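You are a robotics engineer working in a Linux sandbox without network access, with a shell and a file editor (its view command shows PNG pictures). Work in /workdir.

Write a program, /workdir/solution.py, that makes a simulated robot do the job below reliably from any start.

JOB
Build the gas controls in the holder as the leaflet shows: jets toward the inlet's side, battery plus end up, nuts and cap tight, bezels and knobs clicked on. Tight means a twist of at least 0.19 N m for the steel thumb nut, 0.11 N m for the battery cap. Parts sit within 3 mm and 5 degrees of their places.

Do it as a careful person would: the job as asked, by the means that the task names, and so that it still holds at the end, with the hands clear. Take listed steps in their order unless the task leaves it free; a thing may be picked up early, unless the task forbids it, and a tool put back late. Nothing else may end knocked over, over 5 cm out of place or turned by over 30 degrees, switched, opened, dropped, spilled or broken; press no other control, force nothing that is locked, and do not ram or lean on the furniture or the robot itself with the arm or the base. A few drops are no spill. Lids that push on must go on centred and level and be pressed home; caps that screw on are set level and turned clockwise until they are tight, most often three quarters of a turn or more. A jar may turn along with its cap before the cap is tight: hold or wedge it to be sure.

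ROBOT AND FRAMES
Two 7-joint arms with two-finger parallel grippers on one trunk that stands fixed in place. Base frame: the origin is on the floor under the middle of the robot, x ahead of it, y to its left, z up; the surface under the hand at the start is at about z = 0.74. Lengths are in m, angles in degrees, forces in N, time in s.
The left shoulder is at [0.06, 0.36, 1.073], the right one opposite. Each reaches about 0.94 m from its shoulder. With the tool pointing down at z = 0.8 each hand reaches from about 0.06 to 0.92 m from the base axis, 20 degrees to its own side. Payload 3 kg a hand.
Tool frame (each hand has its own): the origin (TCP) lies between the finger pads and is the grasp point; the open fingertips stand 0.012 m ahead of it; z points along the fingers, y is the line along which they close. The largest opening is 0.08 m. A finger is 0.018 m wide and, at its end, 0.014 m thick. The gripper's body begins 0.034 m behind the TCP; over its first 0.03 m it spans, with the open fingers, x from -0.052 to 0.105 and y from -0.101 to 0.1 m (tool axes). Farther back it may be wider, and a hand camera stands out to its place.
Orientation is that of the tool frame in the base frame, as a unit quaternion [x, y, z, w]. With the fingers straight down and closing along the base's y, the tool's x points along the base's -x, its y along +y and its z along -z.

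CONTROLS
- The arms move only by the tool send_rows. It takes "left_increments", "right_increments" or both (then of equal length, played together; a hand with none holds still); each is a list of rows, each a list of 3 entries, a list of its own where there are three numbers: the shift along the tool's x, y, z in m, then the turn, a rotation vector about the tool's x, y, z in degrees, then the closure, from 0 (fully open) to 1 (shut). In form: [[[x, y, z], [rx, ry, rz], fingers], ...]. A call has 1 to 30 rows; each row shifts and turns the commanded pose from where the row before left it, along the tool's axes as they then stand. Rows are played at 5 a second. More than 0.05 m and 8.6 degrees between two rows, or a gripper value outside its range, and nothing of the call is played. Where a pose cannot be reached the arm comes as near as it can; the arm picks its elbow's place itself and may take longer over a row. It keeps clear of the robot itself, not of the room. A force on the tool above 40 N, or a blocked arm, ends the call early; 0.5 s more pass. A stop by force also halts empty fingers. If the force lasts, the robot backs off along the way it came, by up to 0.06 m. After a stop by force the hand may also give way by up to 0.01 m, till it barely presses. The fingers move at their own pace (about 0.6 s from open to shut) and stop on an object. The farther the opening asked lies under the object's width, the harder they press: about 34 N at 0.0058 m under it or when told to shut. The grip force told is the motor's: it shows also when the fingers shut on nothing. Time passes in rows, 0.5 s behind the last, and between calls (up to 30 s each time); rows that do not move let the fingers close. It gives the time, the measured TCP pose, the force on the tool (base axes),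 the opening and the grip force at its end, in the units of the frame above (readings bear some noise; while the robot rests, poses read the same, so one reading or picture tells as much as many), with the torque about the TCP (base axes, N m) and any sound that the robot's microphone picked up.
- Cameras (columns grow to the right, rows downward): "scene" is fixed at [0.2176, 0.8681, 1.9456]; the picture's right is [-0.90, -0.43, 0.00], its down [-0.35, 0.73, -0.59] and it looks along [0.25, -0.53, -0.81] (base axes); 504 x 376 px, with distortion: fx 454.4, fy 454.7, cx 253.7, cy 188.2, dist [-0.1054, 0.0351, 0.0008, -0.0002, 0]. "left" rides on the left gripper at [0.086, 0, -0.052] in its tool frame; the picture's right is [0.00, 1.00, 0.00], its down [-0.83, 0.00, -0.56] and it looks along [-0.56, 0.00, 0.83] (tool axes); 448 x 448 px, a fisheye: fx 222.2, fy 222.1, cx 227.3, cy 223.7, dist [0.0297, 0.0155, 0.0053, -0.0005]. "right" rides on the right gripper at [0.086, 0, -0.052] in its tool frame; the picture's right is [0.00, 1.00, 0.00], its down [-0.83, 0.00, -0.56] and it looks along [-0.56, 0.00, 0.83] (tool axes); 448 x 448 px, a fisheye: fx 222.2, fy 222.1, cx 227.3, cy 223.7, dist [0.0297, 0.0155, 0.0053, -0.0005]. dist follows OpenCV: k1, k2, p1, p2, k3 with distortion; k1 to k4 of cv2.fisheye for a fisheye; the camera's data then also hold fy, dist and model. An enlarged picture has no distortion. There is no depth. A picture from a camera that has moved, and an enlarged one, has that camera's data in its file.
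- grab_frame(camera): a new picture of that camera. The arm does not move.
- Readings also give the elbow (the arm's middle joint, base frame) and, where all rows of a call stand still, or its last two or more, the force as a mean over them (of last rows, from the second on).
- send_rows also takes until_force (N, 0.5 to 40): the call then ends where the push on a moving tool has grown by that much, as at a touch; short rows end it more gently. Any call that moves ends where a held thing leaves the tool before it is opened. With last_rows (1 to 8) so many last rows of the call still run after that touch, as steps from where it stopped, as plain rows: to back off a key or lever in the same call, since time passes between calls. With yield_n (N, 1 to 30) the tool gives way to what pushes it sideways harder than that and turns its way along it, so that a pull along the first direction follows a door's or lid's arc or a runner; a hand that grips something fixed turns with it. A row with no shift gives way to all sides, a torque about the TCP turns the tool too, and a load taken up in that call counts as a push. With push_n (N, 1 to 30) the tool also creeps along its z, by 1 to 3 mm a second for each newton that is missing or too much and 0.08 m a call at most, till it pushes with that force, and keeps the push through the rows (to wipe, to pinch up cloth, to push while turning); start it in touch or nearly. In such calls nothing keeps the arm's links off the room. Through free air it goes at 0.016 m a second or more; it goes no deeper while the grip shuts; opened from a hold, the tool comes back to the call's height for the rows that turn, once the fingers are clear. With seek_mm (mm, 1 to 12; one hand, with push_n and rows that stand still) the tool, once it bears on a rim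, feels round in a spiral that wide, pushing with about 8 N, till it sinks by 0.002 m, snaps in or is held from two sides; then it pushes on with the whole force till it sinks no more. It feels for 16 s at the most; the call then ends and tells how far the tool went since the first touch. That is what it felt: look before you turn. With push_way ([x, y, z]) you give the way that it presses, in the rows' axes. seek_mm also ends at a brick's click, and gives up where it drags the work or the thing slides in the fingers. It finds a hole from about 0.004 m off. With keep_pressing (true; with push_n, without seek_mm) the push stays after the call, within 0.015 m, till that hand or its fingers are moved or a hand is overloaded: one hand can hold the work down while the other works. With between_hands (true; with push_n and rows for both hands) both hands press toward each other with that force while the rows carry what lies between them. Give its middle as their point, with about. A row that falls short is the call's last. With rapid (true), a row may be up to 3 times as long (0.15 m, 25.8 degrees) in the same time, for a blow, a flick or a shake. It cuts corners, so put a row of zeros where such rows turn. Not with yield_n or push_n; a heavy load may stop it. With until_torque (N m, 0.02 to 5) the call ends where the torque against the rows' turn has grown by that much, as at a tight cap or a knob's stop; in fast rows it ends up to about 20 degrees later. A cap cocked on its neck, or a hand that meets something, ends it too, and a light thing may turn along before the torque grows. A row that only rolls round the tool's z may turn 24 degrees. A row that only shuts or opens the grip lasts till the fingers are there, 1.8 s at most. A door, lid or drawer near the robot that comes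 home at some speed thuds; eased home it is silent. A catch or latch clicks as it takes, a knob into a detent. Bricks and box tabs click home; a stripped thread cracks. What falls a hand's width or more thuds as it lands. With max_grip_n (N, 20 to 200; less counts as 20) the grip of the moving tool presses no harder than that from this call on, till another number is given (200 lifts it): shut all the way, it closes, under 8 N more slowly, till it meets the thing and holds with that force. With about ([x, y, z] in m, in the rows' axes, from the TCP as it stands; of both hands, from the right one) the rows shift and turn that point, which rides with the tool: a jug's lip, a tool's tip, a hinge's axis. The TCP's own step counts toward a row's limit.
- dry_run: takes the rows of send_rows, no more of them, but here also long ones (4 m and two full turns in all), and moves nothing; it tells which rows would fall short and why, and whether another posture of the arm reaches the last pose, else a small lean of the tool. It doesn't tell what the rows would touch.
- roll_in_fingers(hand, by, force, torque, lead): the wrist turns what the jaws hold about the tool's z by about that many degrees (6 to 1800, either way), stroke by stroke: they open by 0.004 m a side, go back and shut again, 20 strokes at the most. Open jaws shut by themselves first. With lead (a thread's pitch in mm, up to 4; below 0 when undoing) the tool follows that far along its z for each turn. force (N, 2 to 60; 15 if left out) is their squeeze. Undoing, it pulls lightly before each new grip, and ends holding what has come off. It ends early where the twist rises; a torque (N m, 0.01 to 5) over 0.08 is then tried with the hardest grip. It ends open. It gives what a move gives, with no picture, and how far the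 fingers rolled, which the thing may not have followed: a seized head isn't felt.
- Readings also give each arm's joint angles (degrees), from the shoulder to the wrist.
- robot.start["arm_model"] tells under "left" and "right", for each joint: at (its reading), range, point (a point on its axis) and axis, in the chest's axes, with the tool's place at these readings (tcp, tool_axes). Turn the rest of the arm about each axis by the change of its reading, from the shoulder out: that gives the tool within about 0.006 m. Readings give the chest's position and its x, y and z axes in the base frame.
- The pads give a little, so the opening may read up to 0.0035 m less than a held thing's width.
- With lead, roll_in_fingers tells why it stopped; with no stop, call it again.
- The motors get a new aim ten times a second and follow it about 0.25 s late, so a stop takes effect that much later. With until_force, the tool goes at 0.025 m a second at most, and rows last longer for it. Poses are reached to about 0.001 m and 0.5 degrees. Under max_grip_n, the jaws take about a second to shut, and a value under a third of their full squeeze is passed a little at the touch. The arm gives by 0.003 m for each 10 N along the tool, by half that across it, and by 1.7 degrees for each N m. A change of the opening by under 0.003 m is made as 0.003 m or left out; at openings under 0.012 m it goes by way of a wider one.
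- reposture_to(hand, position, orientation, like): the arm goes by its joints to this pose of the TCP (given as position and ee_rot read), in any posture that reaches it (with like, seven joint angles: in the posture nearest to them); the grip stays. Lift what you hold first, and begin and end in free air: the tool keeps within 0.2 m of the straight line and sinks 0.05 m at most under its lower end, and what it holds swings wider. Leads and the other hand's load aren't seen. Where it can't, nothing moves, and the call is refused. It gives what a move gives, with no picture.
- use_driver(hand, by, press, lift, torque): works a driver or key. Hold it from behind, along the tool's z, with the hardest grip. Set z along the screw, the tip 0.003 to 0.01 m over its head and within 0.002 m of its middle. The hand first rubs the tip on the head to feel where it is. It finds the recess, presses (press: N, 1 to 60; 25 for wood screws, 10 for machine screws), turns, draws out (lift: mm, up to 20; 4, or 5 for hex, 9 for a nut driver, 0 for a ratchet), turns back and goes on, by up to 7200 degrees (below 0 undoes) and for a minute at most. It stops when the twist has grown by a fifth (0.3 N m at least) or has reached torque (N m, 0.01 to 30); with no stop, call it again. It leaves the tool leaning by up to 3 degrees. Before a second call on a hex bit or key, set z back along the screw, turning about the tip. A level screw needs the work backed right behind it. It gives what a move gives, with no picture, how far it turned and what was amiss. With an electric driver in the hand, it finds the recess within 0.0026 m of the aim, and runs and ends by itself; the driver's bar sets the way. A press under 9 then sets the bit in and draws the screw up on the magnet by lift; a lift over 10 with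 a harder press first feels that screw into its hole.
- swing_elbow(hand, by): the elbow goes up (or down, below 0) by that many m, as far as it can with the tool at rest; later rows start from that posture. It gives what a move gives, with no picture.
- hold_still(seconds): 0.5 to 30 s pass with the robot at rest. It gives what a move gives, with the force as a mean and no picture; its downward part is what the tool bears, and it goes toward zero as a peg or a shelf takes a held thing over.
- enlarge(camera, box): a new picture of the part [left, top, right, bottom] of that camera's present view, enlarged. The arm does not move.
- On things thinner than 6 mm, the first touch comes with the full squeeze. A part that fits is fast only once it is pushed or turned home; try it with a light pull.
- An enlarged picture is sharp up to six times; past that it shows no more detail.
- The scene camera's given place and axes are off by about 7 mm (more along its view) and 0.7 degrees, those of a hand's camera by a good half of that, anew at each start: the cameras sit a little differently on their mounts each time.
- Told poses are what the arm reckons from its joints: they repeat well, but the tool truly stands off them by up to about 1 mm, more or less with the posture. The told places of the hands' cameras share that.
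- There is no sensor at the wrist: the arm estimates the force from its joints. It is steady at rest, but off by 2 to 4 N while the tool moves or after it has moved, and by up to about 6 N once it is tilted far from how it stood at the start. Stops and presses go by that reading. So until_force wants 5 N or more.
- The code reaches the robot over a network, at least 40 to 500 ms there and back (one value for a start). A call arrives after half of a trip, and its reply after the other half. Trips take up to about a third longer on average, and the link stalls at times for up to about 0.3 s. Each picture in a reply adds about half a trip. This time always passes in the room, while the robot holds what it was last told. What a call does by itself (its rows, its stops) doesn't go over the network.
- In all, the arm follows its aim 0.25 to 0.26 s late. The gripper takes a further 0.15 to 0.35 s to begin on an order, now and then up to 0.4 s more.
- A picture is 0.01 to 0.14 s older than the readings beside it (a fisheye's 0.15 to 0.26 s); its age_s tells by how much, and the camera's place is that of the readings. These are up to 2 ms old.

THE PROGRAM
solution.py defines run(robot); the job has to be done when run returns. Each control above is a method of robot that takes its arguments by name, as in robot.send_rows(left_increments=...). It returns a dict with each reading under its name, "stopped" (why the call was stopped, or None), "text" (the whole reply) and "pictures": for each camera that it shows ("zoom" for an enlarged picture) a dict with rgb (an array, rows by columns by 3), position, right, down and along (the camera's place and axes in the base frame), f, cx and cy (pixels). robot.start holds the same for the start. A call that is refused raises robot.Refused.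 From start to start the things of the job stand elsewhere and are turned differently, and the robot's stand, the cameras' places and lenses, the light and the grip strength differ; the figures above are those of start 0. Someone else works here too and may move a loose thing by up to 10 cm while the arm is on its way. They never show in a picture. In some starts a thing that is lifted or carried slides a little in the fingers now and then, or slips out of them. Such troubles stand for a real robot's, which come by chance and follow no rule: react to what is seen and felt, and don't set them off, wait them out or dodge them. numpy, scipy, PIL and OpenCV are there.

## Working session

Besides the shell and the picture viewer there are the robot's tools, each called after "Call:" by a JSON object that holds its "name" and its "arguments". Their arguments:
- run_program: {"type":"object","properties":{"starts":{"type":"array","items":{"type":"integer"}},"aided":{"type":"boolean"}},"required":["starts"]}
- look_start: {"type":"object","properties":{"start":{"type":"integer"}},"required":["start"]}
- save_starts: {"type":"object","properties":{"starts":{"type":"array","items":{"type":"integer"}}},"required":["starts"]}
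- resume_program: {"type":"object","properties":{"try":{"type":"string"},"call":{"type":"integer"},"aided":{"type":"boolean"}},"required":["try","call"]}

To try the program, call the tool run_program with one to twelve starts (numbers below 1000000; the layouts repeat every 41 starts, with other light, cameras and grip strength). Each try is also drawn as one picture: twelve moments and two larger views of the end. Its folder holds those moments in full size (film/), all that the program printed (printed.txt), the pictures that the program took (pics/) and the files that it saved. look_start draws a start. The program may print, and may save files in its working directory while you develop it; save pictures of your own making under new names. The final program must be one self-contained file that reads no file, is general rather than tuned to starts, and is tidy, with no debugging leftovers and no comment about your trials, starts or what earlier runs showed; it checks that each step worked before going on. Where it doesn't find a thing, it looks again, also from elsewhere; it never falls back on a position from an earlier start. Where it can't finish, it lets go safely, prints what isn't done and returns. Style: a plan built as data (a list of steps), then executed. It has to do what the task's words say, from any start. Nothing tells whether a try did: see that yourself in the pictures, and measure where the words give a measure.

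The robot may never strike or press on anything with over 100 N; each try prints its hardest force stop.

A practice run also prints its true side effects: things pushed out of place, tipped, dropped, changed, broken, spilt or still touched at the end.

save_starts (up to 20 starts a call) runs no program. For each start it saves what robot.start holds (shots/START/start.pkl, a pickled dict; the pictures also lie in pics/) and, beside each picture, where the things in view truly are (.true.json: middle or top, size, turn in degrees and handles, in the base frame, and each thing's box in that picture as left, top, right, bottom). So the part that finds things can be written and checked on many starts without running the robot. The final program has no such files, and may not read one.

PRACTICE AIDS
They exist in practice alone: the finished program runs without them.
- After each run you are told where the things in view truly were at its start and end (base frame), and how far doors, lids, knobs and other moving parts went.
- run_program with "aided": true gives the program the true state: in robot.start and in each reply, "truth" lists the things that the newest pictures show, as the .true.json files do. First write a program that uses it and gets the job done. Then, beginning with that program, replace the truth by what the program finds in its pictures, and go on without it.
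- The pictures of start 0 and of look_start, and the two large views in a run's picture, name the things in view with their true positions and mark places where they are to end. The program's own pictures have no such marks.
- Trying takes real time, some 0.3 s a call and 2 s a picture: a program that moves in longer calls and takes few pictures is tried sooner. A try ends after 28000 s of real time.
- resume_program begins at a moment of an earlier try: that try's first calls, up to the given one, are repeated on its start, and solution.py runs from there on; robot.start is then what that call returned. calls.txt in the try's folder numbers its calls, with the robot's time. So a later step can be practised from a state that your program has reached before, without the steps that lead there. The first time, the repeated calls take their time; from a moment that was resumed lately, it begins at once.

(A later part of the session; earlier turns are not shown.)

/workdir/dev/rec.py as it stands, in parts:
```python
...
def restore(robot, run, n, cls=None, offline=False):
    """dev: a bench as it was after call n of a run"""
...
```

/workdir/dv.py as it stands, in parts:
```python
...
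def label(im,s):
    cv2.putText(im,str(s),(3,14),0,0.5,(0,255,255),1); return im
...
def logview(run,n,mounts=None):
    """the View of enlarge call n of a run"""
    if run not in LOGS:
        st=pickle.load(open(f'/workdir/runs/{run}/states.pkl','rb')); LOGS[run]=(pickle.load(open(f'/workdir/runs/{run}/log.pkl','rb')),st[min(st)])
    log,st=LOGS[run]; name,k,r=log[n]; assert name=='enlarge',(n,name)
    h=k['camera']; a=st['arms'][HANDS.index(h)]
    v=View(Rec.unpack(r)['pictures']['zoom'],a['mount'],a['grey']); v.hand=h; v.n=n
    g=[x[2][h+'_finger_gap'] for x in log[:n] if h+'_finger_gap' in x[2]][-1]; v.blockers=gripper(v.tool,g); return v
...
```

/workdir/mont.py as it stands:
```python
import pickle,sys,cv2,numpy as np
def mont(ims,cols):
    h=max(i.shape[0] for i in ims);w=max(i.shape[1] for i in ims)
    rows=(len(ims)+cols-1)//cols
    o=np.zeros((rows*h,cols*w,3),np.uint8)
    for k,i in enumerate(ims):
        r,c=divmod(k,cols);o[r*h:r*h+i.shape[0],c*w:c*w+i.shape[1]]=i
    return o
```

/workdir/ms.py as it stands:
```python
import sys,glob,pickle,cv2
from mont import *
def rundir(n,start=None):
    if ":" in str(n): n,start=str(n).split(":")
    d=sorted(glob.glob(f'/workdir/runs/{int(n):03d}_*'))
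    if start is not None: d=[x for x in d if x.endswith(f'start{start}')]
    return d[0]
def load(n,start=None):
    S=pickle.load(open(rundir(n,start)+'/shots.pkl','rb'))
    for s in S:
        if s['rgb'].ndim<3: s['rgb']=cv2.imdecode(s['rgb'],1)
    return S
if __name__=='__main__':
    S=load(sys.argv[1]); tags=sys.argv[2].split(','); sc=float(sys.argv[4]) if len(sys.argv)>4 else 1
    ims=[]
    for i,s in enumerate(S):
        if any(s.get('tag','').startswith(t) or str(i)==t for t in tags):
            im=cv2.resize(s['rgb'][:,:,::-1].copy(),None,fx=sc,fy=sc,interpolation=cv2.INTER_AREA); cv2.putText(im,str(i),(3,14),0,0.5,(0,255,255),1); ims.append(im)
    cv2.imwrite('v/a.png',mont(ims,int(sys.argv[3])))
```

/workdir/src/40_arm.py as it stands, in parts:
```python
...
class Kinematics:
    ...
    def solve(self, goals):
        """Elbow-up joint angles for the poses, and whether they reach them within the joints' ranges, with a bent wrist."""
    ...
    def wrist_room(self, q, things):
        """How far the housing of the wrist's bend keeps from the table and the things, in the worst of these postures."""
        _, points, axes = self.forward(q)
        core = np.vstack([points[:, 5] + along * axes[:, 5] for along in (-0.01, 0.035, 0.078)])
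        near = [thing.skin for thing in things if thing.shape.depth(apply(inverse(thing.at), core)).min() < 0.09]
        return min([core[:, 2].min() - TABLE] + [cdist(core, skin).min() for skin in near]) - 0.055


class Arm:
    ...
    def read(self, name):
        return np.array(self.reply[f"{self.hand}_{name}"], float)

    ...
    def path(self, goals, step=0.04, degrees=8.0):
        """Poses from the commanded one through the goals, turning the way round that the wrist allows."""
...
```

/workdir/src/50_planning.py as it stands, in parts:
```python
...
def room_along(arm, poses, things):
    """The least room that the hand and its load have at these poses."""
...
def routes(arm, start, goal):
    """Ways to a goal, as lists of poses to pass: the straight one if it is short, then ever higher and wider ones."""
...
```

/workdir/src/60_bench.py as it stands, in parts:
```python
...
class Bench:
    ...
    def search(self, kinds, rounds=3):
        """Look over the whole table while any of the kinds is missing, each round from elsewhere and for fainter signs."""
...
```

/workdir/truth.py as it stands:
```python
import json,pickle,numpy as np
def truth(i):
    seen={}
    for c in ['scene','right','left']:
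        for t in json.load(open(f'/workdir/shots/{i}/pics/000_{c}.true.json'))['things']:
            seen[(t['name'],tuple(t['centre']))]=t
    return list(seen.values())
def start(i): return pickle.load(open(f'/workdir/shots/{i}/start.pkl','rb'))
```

```bash
cd /workdir && cat src/80_build.py
```

```text
# ---------------------------------------------------------------- building

@dataclass(frozen=True)
class Thread:
    """The twist to tighten with (N m), the lead to follow (mm), and about how far it turns till it is tight (degrees)."""
    torque: float
    lead: float
    turn: float


@dataclass(frozen=True)
class Step:
    """A part goes to a place (mm) on an earlier one.

    Heights are in mm above that place: the part may first meet something at entry, is in once it is under slack,
    and the hand needs room down to let_go. marks are the points to look at when aiming. A part that isn't keyed goes in
    with the tool turned by one of the spins.
    """
    name: str
    kind: Kind
    on: str
    place: tuple
    entry: float
    marks: tuple = ((0, 0, 0),)
    slack: float = 4.0
    let_go: float = 0.0
    thread: Thread = None
    clicks: bool = False
    spins: tuple = (0, 180)
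    slants: tuple = (0,)


class Builder(Handler):
    """Carries out steps."""

    def __init__(self, robot):
        super().__init__(robot)
        self.built, self.step = {}, PLAN[0]

    def target(self, step):
        return self.built.get(step.on, self.holder).at @ pose(np.array(step.place) * MM)

    def spares(self, kind):
        return [thing for thing in self.things if thing.loose and thing.kind is kind]

    def carry_out(self, step):
        """Work at a step till it is done, its part is not to be found, or the tries are used up. Tells whether it is done."""
        self.step = step
        for _ in range(TRIES):
            try:
                self.empty_hands()
                if not self.spares(step.kind):
                    self.search([step.kind])
                if not self.spares(step.kind):
                    print(f"{step.name}: no {step.kind.name} was found")
                    return False
                self.advance(step)
            except Trouble as trouble:
                print(f"{step.name}: {trouble}")
            if step.name in self.built:
                return True
            trace("mark", self)
        return False

    def advance(self, step):
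        """Fit the step's part, or else make one move that brings that nearer."""
        spares, target = self.spares(step.kind), self.target(step)
        for thing in spares:
            if self.sits(step, thing):
                return self.finish(step, thing)
        if step.kind in (MANIFOLD, STRIP) and any(self.relocate(thing) for thing in self.shut_in_later(step)):
            return

        def fittings(thing, things):
            return filter(None, (plan_fitting(arm, thing, step, target, things) for arm in self.arms))

        best = min((transfer for thing in spares for transfer in fittings(thing, self.others(thing))),
                   key=lambda transfer: transfer.cost, default=None)
        for thing in self.others(best and best.hold.thing):
            if thing.loose and lies_under(thing, Thing(step.kind, target)) and self.relocate(thing):
                return
        if best:
            return self.fit_in(step, best)
        spares.sort(key=lambda thing: thing.tilt)
        for thing in spares:
            for transfer in fittings(thing, self.fixed()):
                if any(self.relocate(other) for other in crowders(transfer, self.others(thing))):
                    return
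        if step.kind is STRIP and spares[0].at[0, 3] > 0.76 and self.pull_nearer(spares[0]):
            return
        if not any(self.relocate(thing, lambda moved: any(fittings(moved, self.others(thing)))) for thing in spares):
            for thing in spares:
                self.lose(thing)
            raise Trouble(f"no way to take a {step.kind.name} was found")

    def shut_in_later(self, step):
        """The small parts near the holder that the work from this step on would leave no room to take."""
        future, in_the_way = {"holder": self.holder, **self.built}, {}
        for later in PLAN[PLAN.index(step):]:
            in_the_way[later.kind] = self.fixed() + list(future.values())
            future[later.name] = Thing(later.kind, future[later.on].at @ pose(np.array(later.place) * MM))
        for thing in [thing for kind in SMALL_PARTS for thing in self.spares(kind) if kind in in_the_way]:
            if HOLDER.shape.depth(apply(inverse(self.holder.at), thing.corners)).min() < 0.08:
                if not can_set(self.arms, thing, None if thing.tilt > 60 else 0, in_the_way[thing.kind]):
                    yield thing

    def aim_at(self, arm, step, tool):
        """Measure, with the hand that is to work there, the part that carries the step's part."""
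        base, views = self.built.get(step.on, self.holder), []
        for mark in step.marks:
            point = apply(self.target(step), np.array(mark) * MM)
            stops = islice(vantages(arm, point, 0.19, self.things), 2) if mark[0] else viewpoints(arm, tool, point, self.things)
            views += self.views_from(arm, stops, point, 0.03)
        at, support = refit(base.shape, base.at, views, (0, 1, 2, 5) if len(step.marks) > 1 else SHIFTS, self.others(base))
        trace("aim", step, base, at, support, views, self)
        if support < 0.25:
            self.scan(point * (1, 1, 0) + TABLE * UP, 0.12)
            raise Trouble(f"its place on the {base.kind.name} is not seen")
        base.at = at

    def fit_in(self, step, transfer):
        arm, hold, thing = transfer.arm, transfer.hold, transfer.hold.thing
        trace("fit", step, transfer)
        spin = inverse(self.target(step)) @ transfer.tool @ inverse(hold.tool)
        with arm.working_at(transfer.tool):
            self.aim_at(arm, step, shift(0, 0, min(step.entry, 15) * MM) @ transfer.tool)
        self.take(arm, hold)
        seat = self.target(step) @ spin
        arm.sounds = ""
        with arm.working_at(transfer.tool):
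            if not any(self.insert(arm, step, seat) for _ in range(2)):
                raise Blocked("it does not go in")
        if step.thread:
            self.screw(arm, step.thread, seat)
            self.count_in(step, thing)
        thing.at = seat
        self.let_go(arm, hold.width + 0.01)
        if step.clicks and self.press_home(arm, thing):
            self.count_in(step, thing)
        elif not step.thread and not self.measure(arm, thing, seat @ hold.tool, leaving=True):
            self.lose(thing)

    def sits(self, step, thing):
        """Whether a part that needs no screwing lies in its place, if not yet clicked home."""
        seat = Thing(thing.kind, self.target(step))
        off = thing.middle - seat.middle
        off[2] -= np.clip(off[2], 0, step.slack * MM * step.clicks)
        turned = angle_apart(thing.at, seat.at) if thing.kind.keyed else thing.tilt
        return not step.thread and np.linalg.norm(off) < 3 * MM and turned < 6

    def finish(self, step, thing):
        """Count a part that sits in its place as built in, once it is pressed home if it clicks."""
        seat = Thing(thing.kind, self.target(step))
        trace("placed", step, seat.at, thing)
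        thing.at = pose(thing.middle - seat.middle) @ seat.at
        if step.clicks:
            arm = self.nearest_arm(thing.middle)
            overs = [pose(thing.middle + 0.06 * UP) @ turn("z", yaw) @ DOWN for yaw in (0, 90, -90)]
            self.travel(arm, min(overs, key=lambda tool: hand_cost(arm, shift(0, 0, -0.035) @ tool, 0.015, self.others(thing))))
            self.press_home(arm, thing)
        self.count_in(step, thing)

    def count_in(self, step, thing):
        thing.loose = False
        self.built[step.name] = thing

    def lose(self, thing):
        """A part that is lost near its place may have fallen into it, so look there first."""
        step, others = self.step, self.others(thing)
        seat = Thing(step.kind, self.target(step))
        if thing.kind is step.kind and np.linalg.norm((thing.middle - seat.middle)[:2]) < 0.03:
            arm = self.nearest_arm(seat.middle)
            arm.opening = OPEN
            stops = islice(vantages(arm, seat.middle, 0.17, self.things), 2)
            views = self.views_from(arm, stops, seat.middle, min(seat.shape.radius + 0.015, 0.13))
            fits = [refit(seat.shape, shift(0, 0, height * MM) @ seat.at, views, blockers=others, widest=5)[0]
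                    for height in {0, min(step.slack, 6), min(step.entry, 12)}]
            match = max((judge(step.kind, at, views, others, WIDTHS[-2:]) for at in fits), key=lambda m: m.support + m.likeness)
            trace("measure", thing, match, views)
            if match.support + match.likeness > 1.25:
                thing.at = match.thing.at
                return
        super().lose(thing)

    def insert(self, arm, step, seat):
        """Lower the held part into its place, feeling for the hole if it stops on the rim. Tells whether it went in."""
        hold = arm.held

        def height():
            return (hold.carried(arm.measured).at[2, 3] - seat[2, 3]) / MM

        hovers = [shift(0, 0, (step.entry + above) * MM) @ seat @ hold.tool for above in range(26, 60, 4)]
        hover = next((tool for tool in hovers if room_along(arm, [tool], self.others(hold.thing)) > 0.01), hovers[-1])
        self.travel(arm, hover)
        self.look_at_load(arm)
        arm.home_in(shift(0, 0, (step.entry + 1.5) * MM) @ seat @ hold.tool, -UP)
        trace("say", arm, "entry", seat @ hold.tool)
        arm.press((height() + 5) * MM, 7)
        trace("say", arm, "press", seat @ hold.tool)
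        felt = height() > step.slack and hold.fits(arm.gap) and arm.seek()
        trace("say", arm, f"seek {felt}", seat @ hold.tool) if "since" in arm.reply["text"] else None
        if height() < step.slack + 1.5 * felt and hold.fits(arm.gap):
            return True
        arm.move(pose(UP * (hover - arm.aim)[2, 3]) @ arm.aim, step=4 * MM)
        return False

    def screw(self, arm, thread, seat):
        """Turn the held part till it is tight, also under a new grip. If it doesn't catch the thread, take it off again."""
        start, turned, tight = arm.aim, 0.0, 0
        grips = [pose((*start[:2, 3], seat[2, 3] + 14.5 * MM), start[:3, :3]) @ turn("z", by) for by in (0, 180)]
        grip = max(grips, key=arm.kinematics.room_to_screw)
        while tight < 2 and turned < 2 * thread.turn:
            arm.command("roll_in_fingers", by=900, force=60, torque=thread.torque, lead=thread.lead)
            trace("say", arm, "roll", seat, 80)
            tight = tight + 1 if "torque asked for" in (arm.reply["stopped"] or "") else 0
            turned += max(arm.reply.get("fingers rolled", 0.0), 50.0)
            if arm.gap < arm.held.width:
                break
            arm.opening = arm.held.width + 0.009
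            arm.move(shift(0, 0, max(thread.turn - turned, 0) / 360 * thread.lead * MM) @ grip)
        if tight == 2 and turned > 0.7 * thread.turn:
            return
        for _ in range(4):
            arm.command("roll_in_fingers", by=-1440, force=30, lead=-thread.lead)
            trace("say", arm, "undo", None, 80)
            if arm.reply["stopped"]:
                break
        arm.set_opening(0.0)
        arm.follow([shift(0, 0, height) @ arm.aim for height in np.arange(0.004, 0.03, 0.004)])
        arm.move(shift(0, 0, 0.03) @ start)
        raise Trouble("it does not screw on")

    def press_home(self, arm, thing):
        """Press on a part with the fingertips, harder each time, till it snaps. Tells whether it did."""
        top = apply(thing.at, (0, 0, thing.shape.high[2]))
        tool = upright(pose(top + 0.012 * UP, arm.aim[:3, :3]))
        arm.set_opening(0.015)
        arm.home_in(shift(0, 0, 0.007) @ tool, -UP)
        for force in (20, 28, 35):
            if "snap" not in arm.sounds:
                arm.press(0.022, force, MM)
                trace("say", arm, f"p{force}", tool)
        arm.move(shift(0, 0, 0.035) @ tool, step=0.012)
        return "snap" in arm.sounds


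TRIES = 16
SLANTS = (-20, -10, 0, 10, 20)
ENDS = ((-160, 0, 15), (160, 0, 15))
PLAN = [
    Step("manifold", MANIFOLD, "holder", (0, 0, 27.4), entry=16, marks=ENDS, slants=SLANTS),
    *[Step(f"valve {n}", VALVE, "manifold", (x, 0, 20), entry=14) for n, x in enumerate(PORTS, 1)],
    *[Step(f"spacer {n}", SPACER, "manifold", (x, 0, 20), entry=48, marks=((0, 0, 30),), spins=(0, 90, 180, 270))
      for n, x in enumerate(STUDS, 1)],
    Step("strip", STRIP, "manifold", (0, 0, 37.9), entry=12.5, marks=ENDS, slants=SLANTS),
    *[Step(f"nut {n}", NUT, "manifold", (x, 0, 58.5), entry=10, marks=((0, 0, 5),), slack=8.3, thread=Thread(0.26, 1.0, 2160))
      for n, x in enumerate(STUDS, 1)],
    Step("battery", BATTERY, "strip", (TUBE, 0, 5.2), entry=40, marks=((0, 0, 32),), slack=16, let_go=12),
    Step("cap", CAP, "strip", (TUBE, 0, 37.2), entry=9, slack=5.5, thread=Thread(0.2, 1.5, 700)),
    *[Step(f"bezel {n}", BEZEL, "strip", (x, 0, 16.1), entry=5, marks=((0, 0, 5),), slack=2.8, let_go=2, clicks=True)
      for n, x in enumerate(PORTS, 1)],
    *[Step(f"knob {n}", KNOB, f"valve {n}", (0, 0, 49.5), entry=13.5, marks=((0, 0, 6),), slack=6, let_go=1.5, clicks=True)
      for n in (1, 2, 3)],
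]


def run(robot):
    builder = Builder(robot)
    if any(builder.survey() for _ in range(3)):
        for step in PLAN:
            if not builder.carry_out(step):
                break
    builder.withdraw()
    undone = [step.name for step in PLAN if step.name not in builder.built]
    print("Not done: " + ", ".join(undone) if undone else "The gas controls are built.")
```

```bash
cd /workdir && sed -n 68,92p src/50_planning.py; cat dev/lg.py | head -40; cat dv.py; tail -25 runs/031_start4/full.txt | cut -c1-220
```

```text
        for i in np.flatnonzero((leans < MOST_LEAN) & (np.abs(rolls) < 0.45)):
            slant, cost = angles[i, 1], grip.cost + leans[i] / 25 + abs(rolls[i]) * 6
            out = unit(thing.at[2, :3] - tools[i, :3, 1] * rolls[i]) if slant else UP
            found += [Hold(thing, pose(out * higher * MM) @ tools[i], grip.width * MM, slant, cost + extra)
                      for higher, extra in ((0, 0), (3, 0.3), (5.5, 0.8), (8, 2), (10, 4))
                      if rooms[i] + higher * MM * (thing.at[2, :3] @ out) > LEAST_ROOM]
    return found


def crowding(room):
    """The cost of working with little room."""
    return np.inf if room < LEAST_ROOM else max(0.0, 3.5 - room / MM) ** 2 / 2 + max(0.0, 8 - room / MM) / 8


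def way_is_clear(tool, opening, things, rises=()):
    """Whether the hand can back off from a pose along its own axis, and go up from it by the rises."""
    poses = [tool @ shift(0, 0, -back) for back in (0.015, 0.03, BACK_OFF)] + [shift(0, 0, rise) @ tool for rise in rises]
    return clearance(np.vstack([hand_points(t, opening) for t in poses]), things, 2 * MM) > MM


def hand_cost(arm, tool, opening, things):
    """The cost of having the hand at a pose, by its room there, by how freely the arm moves, and by mishaps."""
    cost = crowding(clearance(hand_points(tool, opening), things, 8 * MM))
    if cost == np.inf:
        return cost
import pickle,sys,numpy as np
np.set_printoptions(suppress=True,linewidth=200,precision=4)
log=pickle.load(open(f'/workdir/runs/{sys.argv[1]}/log.pkl','rb')); a,b=int(sys.argv[2]),int(sys.argv[3])
for i,(n,k,r) in enumerate(log):
    if a<=i<=b and n not in('enlarge','start'):
        h=k.get('hand') or ('left' if 'left_increments' in k else 'right')
        o={x:v for x,v in k.items() if 'increments' not in x and x!='hand'}
        print(i,'%.1f'%r['t'],n,h[0],len(k.get(h+'_increments',[])),o,np.array(r[h+'_position']),'F',np.array(r[h+'_wrist_force']).round(1),'g',r[h+'_finger_gap'],*([np.array(r[h+'_joint angles']).round().astype(int)] if 'q' in sys.argv[4:] else []),r['stopped'] or '', r['text'] if 't' in sys.argv[4:] else '')
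"""dev helpers: load src modules into one namespace"""
import glob,pickle,sys,os
for _f in sorted(glob.glob('/workdir/src/*.py')):
    exec(compile(open(_f).read(),_f,'exec'),globals())
from mont import mont
from ms import load
from truth import truth,start
np.set_printoptions(suppress=True,linewidth=160,precision=4)
def overlay(view,items,scale=2,crop=None):
    im=cv2.resize(view.rgb[:,:,::-1].copy(),None,fx=scale,fy=scale,interpolation=cv2.INTER_CUBIC)
    for k,(shape,at) in enumerate(items):
        p,t=view.outline(shape,at)
        if not len(p): continue
        for u in (view.project(p)+0.5)*scale-0.5:
            cv2.circle(im,(int(round(u[0]*16)),int(round(u[1]*16))),12,[(0,255,0),(255,0,255),(255,255,0),(0,0,255)][k%4],-1,cv2.LINE_AA,4)
    if crop is not None:
        shape,at=items[0]; u=(view.project(apply(at,shape.middle))+0.5)*scale
        im=cv2.getRectSubPix(im,(crop,crop),tuple(map(float,u)))
    return im
def label(im,s):
    cv2.putText(im,str(s),(3,14),0,0.5,(0,255,255),1); return im
exec(open('/workdir/dev/rec.py').read())
LOGS={}
def logview(run,n,mounts=None):
    """the View of enlarge call n of a run"""
    if run not in LOGS:
        st=pickle.load(open(f'/workdir/runs/{run}/states.pkl','rb')); LOGS[run]=(pickle.load(open(f'/workdir/runs/{run}/log.pkl','rb')),st[min(st)])
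    log,st=LOGS[run]; name,k,r=log[n]; assert name=='enlarge',(n,name)
    h=k['camera']; a=st['arms'][HANDS.index(h)]
    v=View(Rec.unpack(r)['pictures']['zoom'],a['mount'],a['grey']); v.hand=h; v.n=n
    g=[x[2][h+'_finger_gap'] for x in log[:n] if h+'_finger_gap' in x[2]][-1]; v.blockers=gripper(v.tool,g); return v
def logviews(run,a,b):
    logview(run,5); return [logview(run,n) for n in range(a,b+1) if n<len(LOGS[run][0]) and LOGS[run][0][n][0]=='enlarge']
def logthings(run,n):
    st=pickle.load(open(f'/workdir/runs/{run}/states.pkl','rb'))[n]; return [Thing(KINDS[k],at,l) for k,at,l in st['things']]
    views += self.views_from(arm, stops, point, 0.03)
             ~~~~~~~~~~~~~~~^^^^^^^^^^^^^^^^^^^^^^^^^
  File "solution.py", line 1655, in views_from
    self.travel(arm, stop)
    ~~~~~~~~~~~^^^^^^^^^^^
  File "solution.py", line 1509, in travel
    arm.move(*plan_route(arm, goal, self.others(arm.held and arm.held.thing)))
              ~~~~~~~~~~^^^^^^^^^^^^^^^^^^^^^^^^^^^^^^^^^^^^^^^^^^^^^^^^^^^^^
  File "solution.py", line 1434, in plan_route
    raise Blocked(f"no clear way for the {arm.hand} hand")
<run_path>.Blocked: no clear way for the left hand

During handling of the above exception, another exception occurred:

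Traceback (most recent call last):
  File "solution.py", line 2234, in run
    if not b.carry_out(step): print('FAILED', step.name, file=out); break
           ~~~~~~~~~~~^^^^^^
  File "solution.py", line 1887, in carry_out
    self.advance(step)
    ~~~~~~~~~~~~^^^^^^
  File "solution.py", line 2222, in g
    if len(DEV['troubles']) - DEV['base'] >= 4: raise SystemError('too many troubles')
                                                ^^^^^^^^^^^^^^^^^^^^^^^^^^^^^^^^^^^^^^
SystemError: too many troubles
```

```bash
cd /workdir && ./py dev/lg.py 031_start4 278 296 q | cut -c1-260
```

```text
278 507.6 send_rows l 2 {'until_force': 9} [0.7302 0.4824 0.7786] F [-0.3  0.4  2.1] g 0.0293 [-4 47 -7 94  7 40 -5]  
279 508.6 send_rows l 2 {'until_force': 9} [0.7304 0.4831 0.7777] F [-0.4  0.8  1.9] g 0.0293 [-4 47 -7 94  8 40 -5]  
280 510.6 send_rows l 5 {} [0.7303 0.4832 0.7779] F [ 0.4 -0.1  2.5] g 0.0146 [-5 47 -6 94  8 40 -6]  
281 513.3 send_rows l 11 {} [0.7304 0.483  0.8184] F [-0.9  1.3 -1. ] g 0.0146 [-4 42 -7 95  7 43 -5]  
282 517.3 send_rows l 17 {} [0.5896 0.2976 0.8865] F [-0.3  2.4  0.6] g 0.0146 [ 27  15 -20 131   9  36  90]  
284 519.4 send_rows l 6 {'until_force': 9} [0.5894 0.2998 0.8675] F [0.8 1.1 1.4] g 0.0146 [ 44  22 -33 127 -12  41 118]  
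285 520.7 send_rows l 3 {'until_force': 9} [0.5893 0.2988 0.8616] F [1.1 0.1 0.4] g 0.0146 [ 44  23 -33 127 -12  41 119]  
286 521.7 send_rows l 2 {'until_force': 9} [0.5893 0.2985 0.8583] F [0.4 1.  1.3] g 0.0146 [ 47  24 -35 127 -10  40 118]  
287 522.7 send_rows l 2 {'until_force': 9} [0.589  0.2988 0.8567] F [0.6 1.8 0.8] g 0.0146 [ 48  25 -37 127  -9  39 117]  
288 524.5 send_rows l 30 {'until_force': 7} [0.5876 0.2999 0.8507] F [-0.3  2.6  1.6] g 0.0146 [ 55  28 -43 127  -2  39 112] stopped in row 6 (left hand): the force on the tool changed by as much as was asked; the commanded pose now lies on the row's line, as 
289 531.1 send_rows l 5 {'push_n': 10, 'push_way': [0.3665349483578217, 0.015310128107806936, 0.930278308684907], 'seek_mm': 3} [0.586  0.3097 0.8066] F [0.6 0.5 2. ] g 0.0146 [ 50  33 -39 129   2  30 110] stopped in row 5 (left hand): it sank and bears again,
290 533.1 send_rows l 5 {} [0.586  0.3097 0.8066] F [0.4 0.5 1.7] g 0.0246 [ 50  33 -39 129   2  30 110]  
291 535.0 send_rows l 7 {} [0.586  0.2949 0.8486] F [ 0.3  1.1 -0.5] g 0.0246 [ 60  30 -48 129   5  36 107]  
292 536.5 send_rows l 4 {} [0.5905 0.2825 0.8484] F [-0.4  2.6  0. ] g 0.0246 [ 64  34 -50 126   8  39 107]  
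293 537.6 swing_elbow l 0 {'by': 0.2} [0.5905 0.2822 0.8483] F [0.7 1.  0.7] g 0.0246 [ 51  27 -38 126  -6  39 117]  
294 539.0 send_rows l 4 {} [0.5906 0.2823 0.8494] F [ 1.   0.8 -0.4] g 0.0246 [ 52  28 -39 125  -4  40 115]  
```

```bash
cd /workdir && grep -v '^ \|^Traceback\|^$\|^During' runs/031_start4/full.txt | tail -32 | cut -c1-250; ./py - <<'E'
import pickle
log=pickle.load(open('/workdir/runs/031_start4/log.pkl','rb'))
for i in (282,284,288,289,292,293):
    t=log[i][2]['text']; print(i, t[:t.find('t:') if 0 else 700].replace('\n',' | ')); print()
E
```

```text
MARK 267 t 818
267 placed valve 3 [ 0.43  0.1  -0.35] mm [-0.   -0.   -0.04] deg
MARK 267 t 818
== 267 fit spacer 1 left cost 0.8 from [0.731 0.483 0.771] tilt 0 hold [ 0.  0. 25.] slant 0.0 yaw 10 lean 0 -> [0.588 0.297 0.812] yaw 90 lean 0
271 aim [ 0.17  0.82 -0.89] mm [0. 0. 0.] deg sup 0.71
275 measure spacer [0.7302 0.4828 0.7707] tilt 0.4 sup 0.77 like 0.87 [-0.47  0.26 -0.27] mm [ 0.11  0.42 -0.02] deg
279 grasp left err [-0.04  0.55 -0.05] mm [0.08 0.35 0.06] deg
283 load gap 14.6 sup 0.73 d [ 3.45  0.3  -5.13] [ 0.26 21.36  6.41]
287 entry at [-0.14  0.07 49.68] F [0.6 1.8 0.8] T [-0.02  0.    0.04] gap 0.0146 []
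288 press at [-1.54  1.17 43.68] F [-0.3  2.6  1.6] T [0.17 0.04 0.05] gap 0.0146 ['stop 6 (left hand): forc']
289 seek True at [-3.14 10.97 -0.42] F [0.6 0.5 2. ] T [ 0.04 -0.01  0.02] gap 0.0146 ['the left tool went since', 'stop 5 (left hand): it s']
295 TROUBLE ['advance', 'fit_in', 'measure', 'views_from', 'travel', 'plan_route']
spacer 1: no clear way for the left hand
MARK 295 t 890
295 placed spacer 1 [0. 0. 0.] mm [ -0.   0. 165.] deg
MARK 295 t 890
== 295 fit spacer 2 left cost 0.8 from [0.82  0.488 0.758] tilt 0 hold [ 0.  0. 25.] slant 0.0 yaw 16 lean 0 -> [ 0.589 -0.024  0.811] yaw -90 lean 0
295 TROUBLE ['advance', 'fit_in', 'aim_at', 'views_from', 'travel', 'plan_route']
spacer 2: no clear way for the left hand
MARK 295 t 894
== 295 fit spacer 2 left cost 2.1 from [0.82  0.488 0.758] tilt 0 hold [ 0.  0. 25.] slant 0.0 yaw 16 lean 0 -> [ 0.589 -0.024  0.811] yaw 180 lean 0
295 TROUBLE ['advance', 'fit_in', 'aim_at', 'views_from', 'travel', 'plan_route']
spacer 2: no clear way for the left hand
MARK 295 t 899
== 295 fit spacer 2 left cost 2.3 from [0.82  0.488 0.758] tilt 0 hold [ 0.  0. 34.] slant 0.0 yaw 16 lean 0 -> [ 0.589 -0.024  0.82 ] yaw -0 lean 0
295 TROUBLE ['advance', 'fit_in', 'aim_at', 'views_from', 'travel', 'plan_route']
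spacer 2: no clear way for the left hand
MARK 295 t 908
== 295 fit spacer 2 left cost 3.8 from [0.82  0.488 0.758] tilt 0 hold [ 0.  0. 28.] slant 0.0 yaw 16 lean 0 -> [ 0.589 -0.024  0.814] yaw -90 lean 0
295 TROUBLE ['advance', 'fit_in', 'aim_at', 'views_from', 'travel', 'plan_route']
<run_path>.Blocked: no clear way for the left hand
SystemError: too many troubles
282 t: 517.3 | left_position: [0.5896, 0.2976, 0.8865] | left_ee_rot: [-0.707, 0.708, -0.001, -0.001] | left_wrist_force: [-0.3, 2.4, 0.6] | left_mean force: [-0.12, 2.25, 0.67] | left_ft_torque: [-0.14, -0.07, 0.19] | left_finger_gap: 0.0146 | left_grasp_force: 23.9 | left_joint angles: [26.8, 14.9, -19.7, 130.7, 8.9, 35.6, 90.3] | left_elbow: [0.212, 0.3139, 1.3581] | right_position: [0.5604, -0.759, 1.08] | right_ee_rot: [0.001, 1.0, -0.002, 0.002] | right_wrist_force: [0.3, 0.7, -1.1] | right_mean force: [0.34, 0.49, -0.95] | right_ft_torque: [-0.03, -0.04, 0.23] | right_finger_gap: 0.08 | right_grasp_force: 0.1 | right_joint angles: [-21.2, 16.4, -19.6, 96.5, 5.9, 67.8, -42.2] | right_elbow: [0.2029, -0.4451, 1.354] | left join

284 t: 519.4 | left_position: [0.5894, 0.2998, 0.8675] | left_ee_rot: [0.732, -0.656, -0.131, -0.127] | left_wrist_force: [0.8, 1.1, 1.4] | left_ft_torque: [-0.05, -0.03, 0.2] | left_finger_gap: 0.0146 | left_grasp_force: 23.7 | left_joint angles: [44.1, 22.3, -33.3, 126.7, -12.3, 41.1, 118.2] | left_elbow: [0.2229, 0.2651, 1.3392] | right_position: [0.5601, -0.7595, 1.08] | right_ee_rot: [0.001, 1.0, -0.002, 0.002] | right_wrist_force: [-0.4, -1.2, -1.1] | right_ft_torque: [0.17, -0.19, 0.24] | right_finger_gap: 0.08 | right_grasp_force: 0.1 | right_joint angles: [-21.3, 16.4, -19.6, 96.5, 5.9, 67.8, -42.2] | right_elbow: [0.2029, -0.4451, 1.354] | left joints allow a turn about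 the tool's z of: [340.0, -50.0] | chest position: [

288 t: 524.5 | left_position: [0.5876, 0.2999, 0.8507] | left_ee_rot: [0.733, -0.654, -0.134, -0.13] | left_wrist_force: [-0.3, 2.6, 1.6] | left_ft_torque: [0.17, 0.04, 0.05] | left_finger_gap: 0.0146 | left_grasp_force: 24.2 | left_joint angles: [54.6, 28.2, -43.2, 127.1, -2.5, 38.6, 112.4] | left_elbow: [0.2231, 0.228, 1.3229] | right_position: [0.5603, -0.7588, 1.0802] | right_ee_rot: [0.001, 1.0, -0.002, 0.002] | right_wrist_force: [0.4, 0.3, 0.5] | right_ft_torque: [-0.05, 0.04, 0.23] | right_finger_gap: 0.08 | right_grasp_force: 0.2 | right_joint angles: [-21.2, 16.4, -19.6, 96.5, 5.9, 67.8, -42.2] | right_elbow: [0.2029, -0.4451, 1.354] | left joints allow a turn about the tool's z of: [340.0, -40.0] | chest position: [0.0,

289 t: 531.1 | left_position: [0.586, 0.3097, 0.8066] | left_ee_rot: [0.735, -0.657, -0.113, -0.126] | left_wrist_force: [0.6, 0.5, 2.0] | left_mean force: [-0.74, 2.87, 4.91] | left_ft_torque: [0.04, -0.01, 0.02] | left_finger_gap: 0.0146 | left_grasp_force: 24.2 | left_joint angles: [49.6, 32.7, -38.6, 128.6, 1.7, 30.0, 109.8] | left_elbow: [0.2451, 0.2219, 1.3039] | right_position: [0.5604, -0.7588, 1.0801] | right_ee_rot: [0.001, 1.0, -0.002, 0.002] | right_wrist_force: [0.4, -0.5, -1.1] | right_mean force: [0.29, 0.18, 0.0] | right_ft_torque: [0.25, 0.09, 0.32] | right_finger_gap: 0.08 | right_grasp_force: 0.1 | right_joint angles: [-21.2, 16.4, -19.6, 96.5, 5.9, 67.8, -42.1] | right_elbow: [0.2029, -0.4451, 1.354] | left joint

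292 t: 536.5 | left_position: [0.5905, 0.2825, 0.8484] | left_ee_rot: [0.732, -0.656, -0.131, -0.132] | left_wrist_force: [-0.4, 2.6, 0.0] | left_mean force: [-0.22, 2.15, 0.21] | left_ft_torque: [-0.18, -0.1, 0.12] | left_finger_gap: 0.0246 | left_grasp_force: 0.1 | left_joint angles: [63.6, 33.5, -50.2, 125.9, 7.8, 39.1, 106.7] | left_elbow: [0.2141, 0.1931, 1.3069] | right_position: [0.5603, -0.759, 1.0802] | right_ee_rot: [0.001, 1.0, -0.002, 0.002] | right_wrist_force: [0.4, 0.8, -0.4] | right_mean force: [0.28, 0.47, -0.2] | right_ft_torque: [-0.01, 0.05, 0.15] | right_finger_gap: 0.08 | right_grasp_force: 0.0 | right_joint angles: [-21.2, 16.4, -19.6, 96.5, 5.9, 67.8, -42.2] | right_elbow: [0.2029, -0.4451, 1.354] | left join

293 t: 537.6 | left_position: [0.5905, 0.2822, 0.8483] | left_ee_rot: [0.732, -0.656, -0.131, -0.132] | left_wrist_force: [0.7, 1.0, 0.7] | left_ft_torque: [0.01, -0.02, 0.13] | left_finger_gap: 0.0246 | left_grasp_force: 0.1 | left_joint angles: [50.9, 27.3, -38.0, 125.9, -6.4, 39.0, 116.6] | left_elbow: [0.2268, 0.2349, 1.3238] | left hand out of reach, approached as far as the arm can: row 1 | right_position: [0.5603, -0.7586, 1.0803] | right_ee_rot: [0.001, 1.0, -0.002, 0.001] | right_wrist_force: [-0.5, 0.3, -0.5] | right_ft_torque: [0.13, -0.16, 0.27] | right_finger_gap: 0.08 | right_grasp_force: 0.1 | right_joint angles: [-21.2, 16.4, -19.6, 96.5, 5.8, 67.9, -42.1] | right_elbow: [0.2029, -0.4451, 1.354] | chest position: [
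```

```bash
cd /workdir && cat dev/rec.py | head -60; ./py - <<'E'
from dv import *
robot,b=restore(None,'031_start4',295,Builder,True)
arm=b.arms[0]
print(arm.aim, arm.read('joint angles'))
q,r=arm.kinematics.solve([arm.aim]); print(np.degrees(q),r, np.degrees(arm.kinematics.limits))
print('room',room_along(arm,[arm.aim],b.things), arm.kinematics.wrist_room(q,b.things))
goal=arm.rest
for i,route in enumerate(routes(arm,arm.aim,goal)):
    poses=arm.path(route,0.02,5); q,reached=arm.kinematics.solve(poses)
    print(i,len(poses),np.flatnonzero(~reached)[:8],round(arm.kinematics.wrist_room(q,b.things),4), np.round([room_along(arm,[t],b.things) for t in poses[:5]],4))
    if i>10: break
E
```

```text
import pickle, os, glob, time, traceback, sys
np.set_printoptions(suppress=True, linewidth=200, precision=4)
class Rec:
    """dev: records all replies; can first replay the replies of an earlier try"""
    def __init__(s, robot, replay=None, upto=0):
        s._r = robot; s.log = []; s.Refused = robot.Refused if robot else RuntimeError; s.old = []; s.upto = 0; s.t0 = time.time()
        s.start = robot.start if robot else None; s.states = {}
        if replay:
            s.old = pickle.load(open(replay, 'rb')); s.upto = upto or len(s.old) - 1; s.start = s.unpack(s.old[0][2])
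        s.log.append(('start', {}, s.pack(s.start)))
    @staticmethod
    def pack(r):
        r = dict(r); r['pictures'] = {k: {**p, 'rgb': cv2.imencode('.png', p['rgb'])[1]} for k, p in r.get('pictures', {}).items()}; return r
    @staticmethod
    def unpack(r):
        r = dict(r); r['pictures'] = {k: {**p, 'rgb': cv2.imdecode(p['rgb'], 1)} for k, p in r.get('pictures', {}).items()}; return r
    @property
    def n(s): return len(s.log) - 1
    def __getattr__(s, name):
        def call(**k):
            i = len(s.log)
            if i <= s.upto:
                assert s.old[i][0] == name, f'replay differs at {i}: {s.old[i][0]} vs {name}'
                s.log.append(s.old[i]); return s.unpack(s.old[i][2])
            if s._r is None: raise SystemExit('end of replay')
            r = getattr(s._r, name)(**k); s.log.append((name, k, s.pack(r)))
            return r
        return call
    def mark(s, bench):
        s.states[s.n] = dict(things=[(t.kind.name, t.at.copy(), t.loose) for t in bench.things],
            built={k: bench.things.index(t) for k, t in getattr(bench, 'built', {}).items() if t in bench.things},
            arms=[dict(mount=a.mount, grey=a.grey, aim=a.aim, opening=a.opening, bias=a.bias.copy(), reply={k: v for k, v in a.reply.items() if k != 'pictures'}) for a in bench.arms])
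    def save(s, **more):
        if s._r is not None:
            pickle.dump(s.log, open('log.pkl', 'wb')); pickle.dump(s.states, open('states.pkl', 'wb'))
            for k, v in more.items(): pickle.dump(v, open(k + '.pkl', 'wb'))
KINDS = {k.name: k for k in (HOLDER, PEG_BOARD, PLAIN_BOARD, LEAFLET, MANIFOLD, STRIP, *SMALL_PARTS)}
def restore(robot, run, n, cls=None, offline=False):
    """dev: a bench as it was after call n of a run"""
    d = f'/workdir/runs/{run}/'
    rec = Rec(robot, d + 'log.pkl', n); rec.log = rec.old[:n + 1]
    if offline: rec.upto = len(rec.old) - 1
    states = pickle.load(open(d + 'states.pkl', 'rb')); st = states[n]; rec.states = {k: v for k, v in states.items() if k <= n}
    bench = (cls or Bench)(rec)
    bench.things = [Thing(KINDS[k], at, loose) for k, at, loose in st['things']]; bench.holder = bench.things[0]
    bench.built = {k: bench.things[i] for k, i in st['built'].items()}
    for a, v in zip(bench.arms, st['arms']): a.__dict__.update(v)
    return rec, bench
[[ 0.1079 -0.9938 -0.025   0.5901]
 [-0.9252 -0.1096  0.3633  0.2826]
 [-0.3638 -0.0161 -0.9313  0.849 ]
 [ 0.      0.      0.      1.    ]] [ 51.8  27.7 -39.  125.4  -4.4  40.1 115.3]
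[[ 12.6424  21.8284  -0.0001 124.3769 -30.0107  44.256  132.7327]] [False] [[-164.  164.]
 [ -99.   99.]
 [-164.  164.]
 [   6.  174.]
 [-164.  164.]
 [ -33.  179.]
 [-209.  119.]]
room 0.000873748094230051 0.26470463378856585
0 29 [0 1 2] 0.2709 [0.0057 0.0179 0.02   0.02   0.02  ]
1 29 [0 1 2] 0.2709 [0.0057 0.0178 0.02   0.02   0.02  ]
2 53 [0 1 2 3 4 5 6 7] 0.2709 [0.0057 0.0175 0.02   0.02   0.02  ]
3 54 [0 1 2 3 4] 0.2674 [0.0057 0.0057 0.0077 0.0095 0.011 ]
4 31 [0 1 2 3] 0.2709 [0.0057 0.0057 0.0178 0.02   0.02  ]
5 29 [0 1 2] 0.2709 [0.0057 0.0177 0.02   0.02   0.02  ]
6 53 [0 1 2 3 4 5 6 7] 0.2709 [0.0057 0.018  0.02   0.02   0.02  ]
7 54 [0 1 2 3 4] 0.2674 [0.0057 0.0057 0.0077 0.0095 0.011 ]
8 31 [0 1 2 3] 0.2709 [0.0057 0.0057 0.0177 0.02   0.02  ]
9 35 [0 1 2 3] 0.2674 [0.0057 0.0145 0.0156 0.0151 0.0147]
10 30 [0 1 2 3 4] 0.2796 [0.0148 0.02   0.02   0.02   0.02  ]
11 30 [0 1 2 3 4] 0.2796 [0.0148 0.02   0.02   0.02   0.02  ]
```

```bash
cd /workdir && ./py - <<'E'
import glob,re
import numpy as np
for f in sorted(glob.glob('runs/02[2-8]_*/full.txt')+glob.glob('runs/031_*/full.txt')):
    L=open(f).read().split('\n'); cur=''
    for i,l in enumerate(L):
        if l.startswith('=='): cur=' '.join(l.split()[2:5])
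        m=re.search(r'load gap (\S+) sup (\S+) d \[(.*?)\] \[(.*?)\]',l)
        if m:
            d=np.array(m[3].split(),float); r=np.array(m[4].split(),float)
            if np.abs(r[:2]).max()>6 or np.linalg.norm(d)>4:
                nxt=[re.sub(r' F \[.*','',x)[:60] for x in L[i+1:i+5]]
                print(f[5:16],cur[:22],m[2],d.round(1),r.round(0),'|',' | '.join(' '.join(x.split()[1:]) for x in nxt if not x.startswith('MARK') and 'entry' not in x)[:170])
E
```

```text
022_start1/ relocate valve left 0.58 [-2.7 -0.3  3.2] [-0.  0.  0.] | measure valve [ 0.5712 -0.0239 0.7788] tilt 0.3 sup 0.6 | 247 fit valve 2 right cost 0.7 from [ 0.571 -0.024 0.779 | aim [ 1.02 -0.14 -0.17] mm [0. 0. 0.] deg sup 0.67
023_start20 relocate knob left 0.23 [6.6 0.3 0.2] [-0. -6.  5.] | measure knob [0.4901 0.0354 0.7525] tilt 0.4 sup 0.73 li | 145 fit manifold right cost 1.9 from [0.733 0.077 0.773] | aim [-0.02 -0.05 -0.03] mm [0. 0. 0.] deg sup 0.50
027_start14 fit knob 3 0.62 [ 0.3 -0.1  4.5] [-0. -1. -1.] | press at [ 0.59 -0.86 0.74] | p20 at [ 0.84 -0.55 0.56] | p28 at [ 0.74 -0.85 -0.84]
027_start27 relocate knob left 0.40 [0.  0.4 1.2] [-0.  9. -0.] | measure knob [0.4833 0.0958 0.7587] tilt 91.0 sup 0.51 l | pull [ 0.8612 -0.1071 0.7796] 19.999999999999993 | measure strip [0.8744 0.0538 0.7622] tilt 0.2 sup 0.64 l
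027_start8/ fit strip left 0.73 [-7.7  0.2  1.4] [-1. -3. -4.] | press at [0.46 0.52 0.34] | measure strip [ 0.6385 -0.012 0.8277] tilt 0.3 sup 0.7
028_start0/ fit spacer 2 0.51 [-3.8 -0.   2.9] [ 0.  5. -2.] | press at [-0.43 -2.15 23.61] | seek True at [-0.53 -3.35 -1.99] | measure spacer [ 0.6388 -0.0727 0.8051] tilt 0.1 sup 0.
028_start11 relocate valve left 0.65 [-3.8 -0.4  1.7] [-0. -1.  0.] | measure valve [0.359 0.2185 0.7783] tilt 0.1 sup 0.53 l | 341 fit valve 2 right cost 0.9 from [0.359 0.219 0.778] t | aim [-0.3 0.67 -0.01] mm [0. 0. 0.] deg sup 0.79
028_start16 relocate knob right 0.66 [-0.2  0.1 12.3] [ 0. -1.  1.] | measure knob [ 0.4285 -0.083 0.7539] tilt 0.3 sup 0.64 | 150 relocate valve left cost 0.1 from [0.665 0.169 0.792] | measure valve [0.6649 0.1685 0.7913] tilt 0.1 sup 0.6
028_start3/ relocate valve left 0.54 [3.6 0.2 5. ] [ 0. -4. -0.] | measure valve [ 0.3895 -0.0632 0.779 ] tilt 0.1 sup 0.3 | 339 fit valve 3 right cost 0.3 from [ 0.39 -0.063 0.779 | aim [-0.25 -0.11 -0.73] mm [0. 0. 0.] deg sup 0.74
028_start6/ fit strip right 0.70 [ 6.6 -0.3 -1.5] [-1. -2. -3.] | press at [-0.12 -0.31 3.52] | seek False at [-3.82 -1.71 2.52] | TROUBLE ['advance', 'fit_in']
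031_start16 relocate valve left 0.60 [ 4.  -0.2  2. ] [-0. -2. -0.] | measure valve [0.4298 0.1276 0.7783] tilt 0.0 sup 0.50 l | 329 fit valve 3 left cost 0.2 from [0.43 0.128 0.778] ti | aim [ 0.06 0.01 -0.02] mm [0. 0. 0.] deg sup 0.77
031_start16 fit spacer 1 0.62 [-3.2  0.1  9.3] [ 0.  5. -6.] | press at [ 0.68 0.71 43.11] | seek True at [ 0.18 4.11 -2.39] | measure spacer [0.6393 0.2473 0.8054] tilt 0.1 sup 0.83
031_start17 fit spacer 1 0.63 [-3.4  0.   2.4] [-0.  2.  3.] | press at [ 0.38 0.53 43.98] | seek True at [-0.62 3.13 -2.82] | TROUBLE ['advance', 'fit_in', 'measure', 'views_from', '
031_start26 fit spacer 1 0.61 [-3.8  0.2  2.6] [-0.  2.  2.] | press at [ 0.15 0.37 44.74] | seek True at [-0.05 2.97 -2.96] | measure spacer [0.5883 0.1469 0.8053] tilt 0.0 sup 0.79
031_start4/ fit spacer 1 0.73 [ 3.4  0.3 -5.1] [ 0. 21.  6.] | press at [-1.54 1.17 43.68] | seek True at [-3.14 10.97 -0.42] | TROUBLE ['advance', 'fit_in', 'measure', 'views_from', '
```

```bash
cd /workdir && grep -n "load" dev/trace.py | cut -c1-400; ./py - <<'E'
import glob,re
import numpy as np
from collections import defaultdict
np.set_printoptions(suppress=True,linewidth=200,precision=1)
D=defaultdict(list)
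for f in sorted(glob.glob('runs/02[78]_*/full.txt')+glob.glob('runs/031_*/full.txt')):
    L=open(f).read().split('\n'); cur=''
    for i,l in enumerate(L):
        if l.startswith('=='): cur=' '.join(l.split()[2:4])
        m=re.search(r'load gap (\S+) sup (\S+) d \[(.*?)\] \[(.*?)\]',l)
        if m and cur.startswith('fit'):
            d=np.array(m[3].split(),float); r=np.array(m[4].split(),float)
            sk=any('seek' in x for x in L[i+1:i+4])
            D[cur].append([d@(-.81,0,.58),d@(.58,0,.81),d[1],r[1],sk,float(m[2])])
for k,v in D.items():
    v=np.array(v); print(k,len(v),'ray',np.percentile(v[:,0],[2,10,50,90,98]),'across',np.percentile(v[:,1],[2,10,50,90,98]),'tilt',np.percentile(v[:,3],[2,10,50,90,98]),'seeks',int(v[:,4].sum()))
v=np.array(D['fit spacer']); print(v[np.argsort(v[:,0])][:, [0,1,3,4]].T)
E
```

```text
25:    elif tag == 'load':
29:        print(n, 'load gap %.1f sup %.2f' % (arm.gap * 1000, support), 'd', ((apply(at, c) - apply(pr, c)) @ view.tool[:3, :3] * 1000).round(2), np.degrees(rotation_vector(at @ inverse(pr)) @ view.tool[:3, :3]).round(2))
fit manifold 56 ray [-0.3 -0.2  0.   0.2  0.6] across [-0.5 -0.1  0.   0.3  0.5] tilt [-0.4 -0.3 -0.   0.2  0.4] seeks 4
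fit valve 83 ray [-1.6 -0.9 -0.3  0.4  1.1] across [-0.6 -0.4  0.   0.4  0.9] tilt [-0.5 -0.4  0.   0.5  1.1] seeks 1
fit spacer 53 ray [-1.2 -0.5  0.2  2.6  4.8] across [-1.2 -0.7 -0.2  0.2  0.3] tilt [-0.4  0.5  1.3  2.3  5.2] seeks 13
fit strip 58 ray [-2.6 -0.7  0.1  0.6  1.3] across [-0.4 -0.2  0.1  0.6  1.7] tilt [-1.9 -0.4 -0.1  0.1  0.1] seeks 4
fit nut 52 ray [-1.6 -1.4 -0.9 -0.5  0.3] across [-0.5 -0.4  0.1  0.4  0.6] tilt [-0.2  0.   0.4  0.8  1. ] seeks 1
fit battery 25 ray [-1.7 -1.4 -1.  -0.3  0.3] across [-0.5 -0.4 -0.   0.4  0.7] tilt [-1.5 -1.1 -0.8 -0.4 -0.2] seeks 1
fit cap 25 ray [-0.3 -0.1  0.3  0.6  0.8] across [-1.2 -0.6 -0.2  0.   0. ] tilt [-1.2 -1.1 -0.8 -0.6 -0.5] seeks 2
fit bezel 73 ray [-1.  -0.8 -0.3  0.2  0.5] across [-1.  -0.5 -0.1  0.2  0.3] tilt [-0.6 -0.3 -0.   0.4  0.7] seeks 18
fit knob 68 ray [-0.6 -0.4 -0.   0.6  2.1] across [-0.8 -0.4  0.   0.4  2. ] tilt [-0.8 -0.7 -0.4  0.   0.2] seeks 0
[[-5.8 -1.2 -0.9 -0.5 -0.5 -0.5 -0.4 -0.4 -0.4 -0.3 -0.3 -0.2 -0.2 -0.2 -0.2 -0.1 -0.1 -0.1 -0.1 -0.1 -0.   0.   0.   0.1  0.1  0.1  0.2  0.2  0.2  0.2  0.2  0.2  0.2  0.3  0.3  0.3  0.3  0.3  0.4
   0.4  0.4  0.4  0.5  0.5  0.7  0.9  1.4  2.9  3.2  4.1  4.6  4.8  8. ]
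 [-2.2 -0.1 -0.8 -0.2 -0.2 -0.2 -0.1 -0.3 -0.7 -0.3 -0.1 -0.  -0.2 -0.4 -0.1 -0.3  0.   0.  -0.8 -0.2 -0.4 -0.4  0.3  0.  -0.   0.1 -0.7 -0.4 -0.2 -0.3 -0.2 -0.1 -0.  -0.5 -0.2  0.1 -0.3 -0.6  0.2
  -0.4  0.3 -0.3  0.  -0.  -1.2 -0.1  0.1  0.3  0.2 -0.1 -0.1  0.1  5.7]
 [21.4 -1.2 -0.4  0.8  1.2  1.3  1.1 -0.1  0.7  1.4  0.8  1.6  1.   1.6  1.1  1.1  1.5  0.6  1.4  1.3  1.2  1.9  0.5  1.1  1.1  1.9  0.3  0.7  1.6  0.9  1.5  0.6  1.3  1.7  1.3  1.3  1.8  1.7  0.5
   1.   0.7  1.2  1.6  1.7  1.6  1.3  1.6  2.1  2.8  2.4  2.3  5.2  4.9]
 [ 1.   0.   0.   0.   0.   1.   0.   0.   0.   1.   0.   0.   0.   1.   0.   0.   0.   0.   0.   0.   1.   0.   0.   0.   0.   0.   0.   0.   0.   0.   0.   0.   0.   0.   0.   0.   0.   0.   0.
   1.   0.   1.   0.   0.   0.   0.   0.   1.   1.   1.   1.   1.   1. ]]
```

```bash
cd /workdir && ./py - <<'E'
from dv import *
ims=[]
for run,n in (('031_start4',283),('031_start17',None),('031_start26',None),('031_start16',None)):
    if n is None:
        import re
        L=open(f'runs/{run}/full.txt').read().split('\n'); cur=''
        for l in L:
            if l.startswith('=='): cur=l
            if 'load' in l and 'fit spacer 1' in cur: n=int(l.split()[0]); break
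    v=logview(run,n); ims.append(label(v.rgb[:,:,::-1].copy(),f'{run} {n}'))
cv2.imwrite('v/a.png',np.hstack(ims))
E
```

```text
(no output)
```

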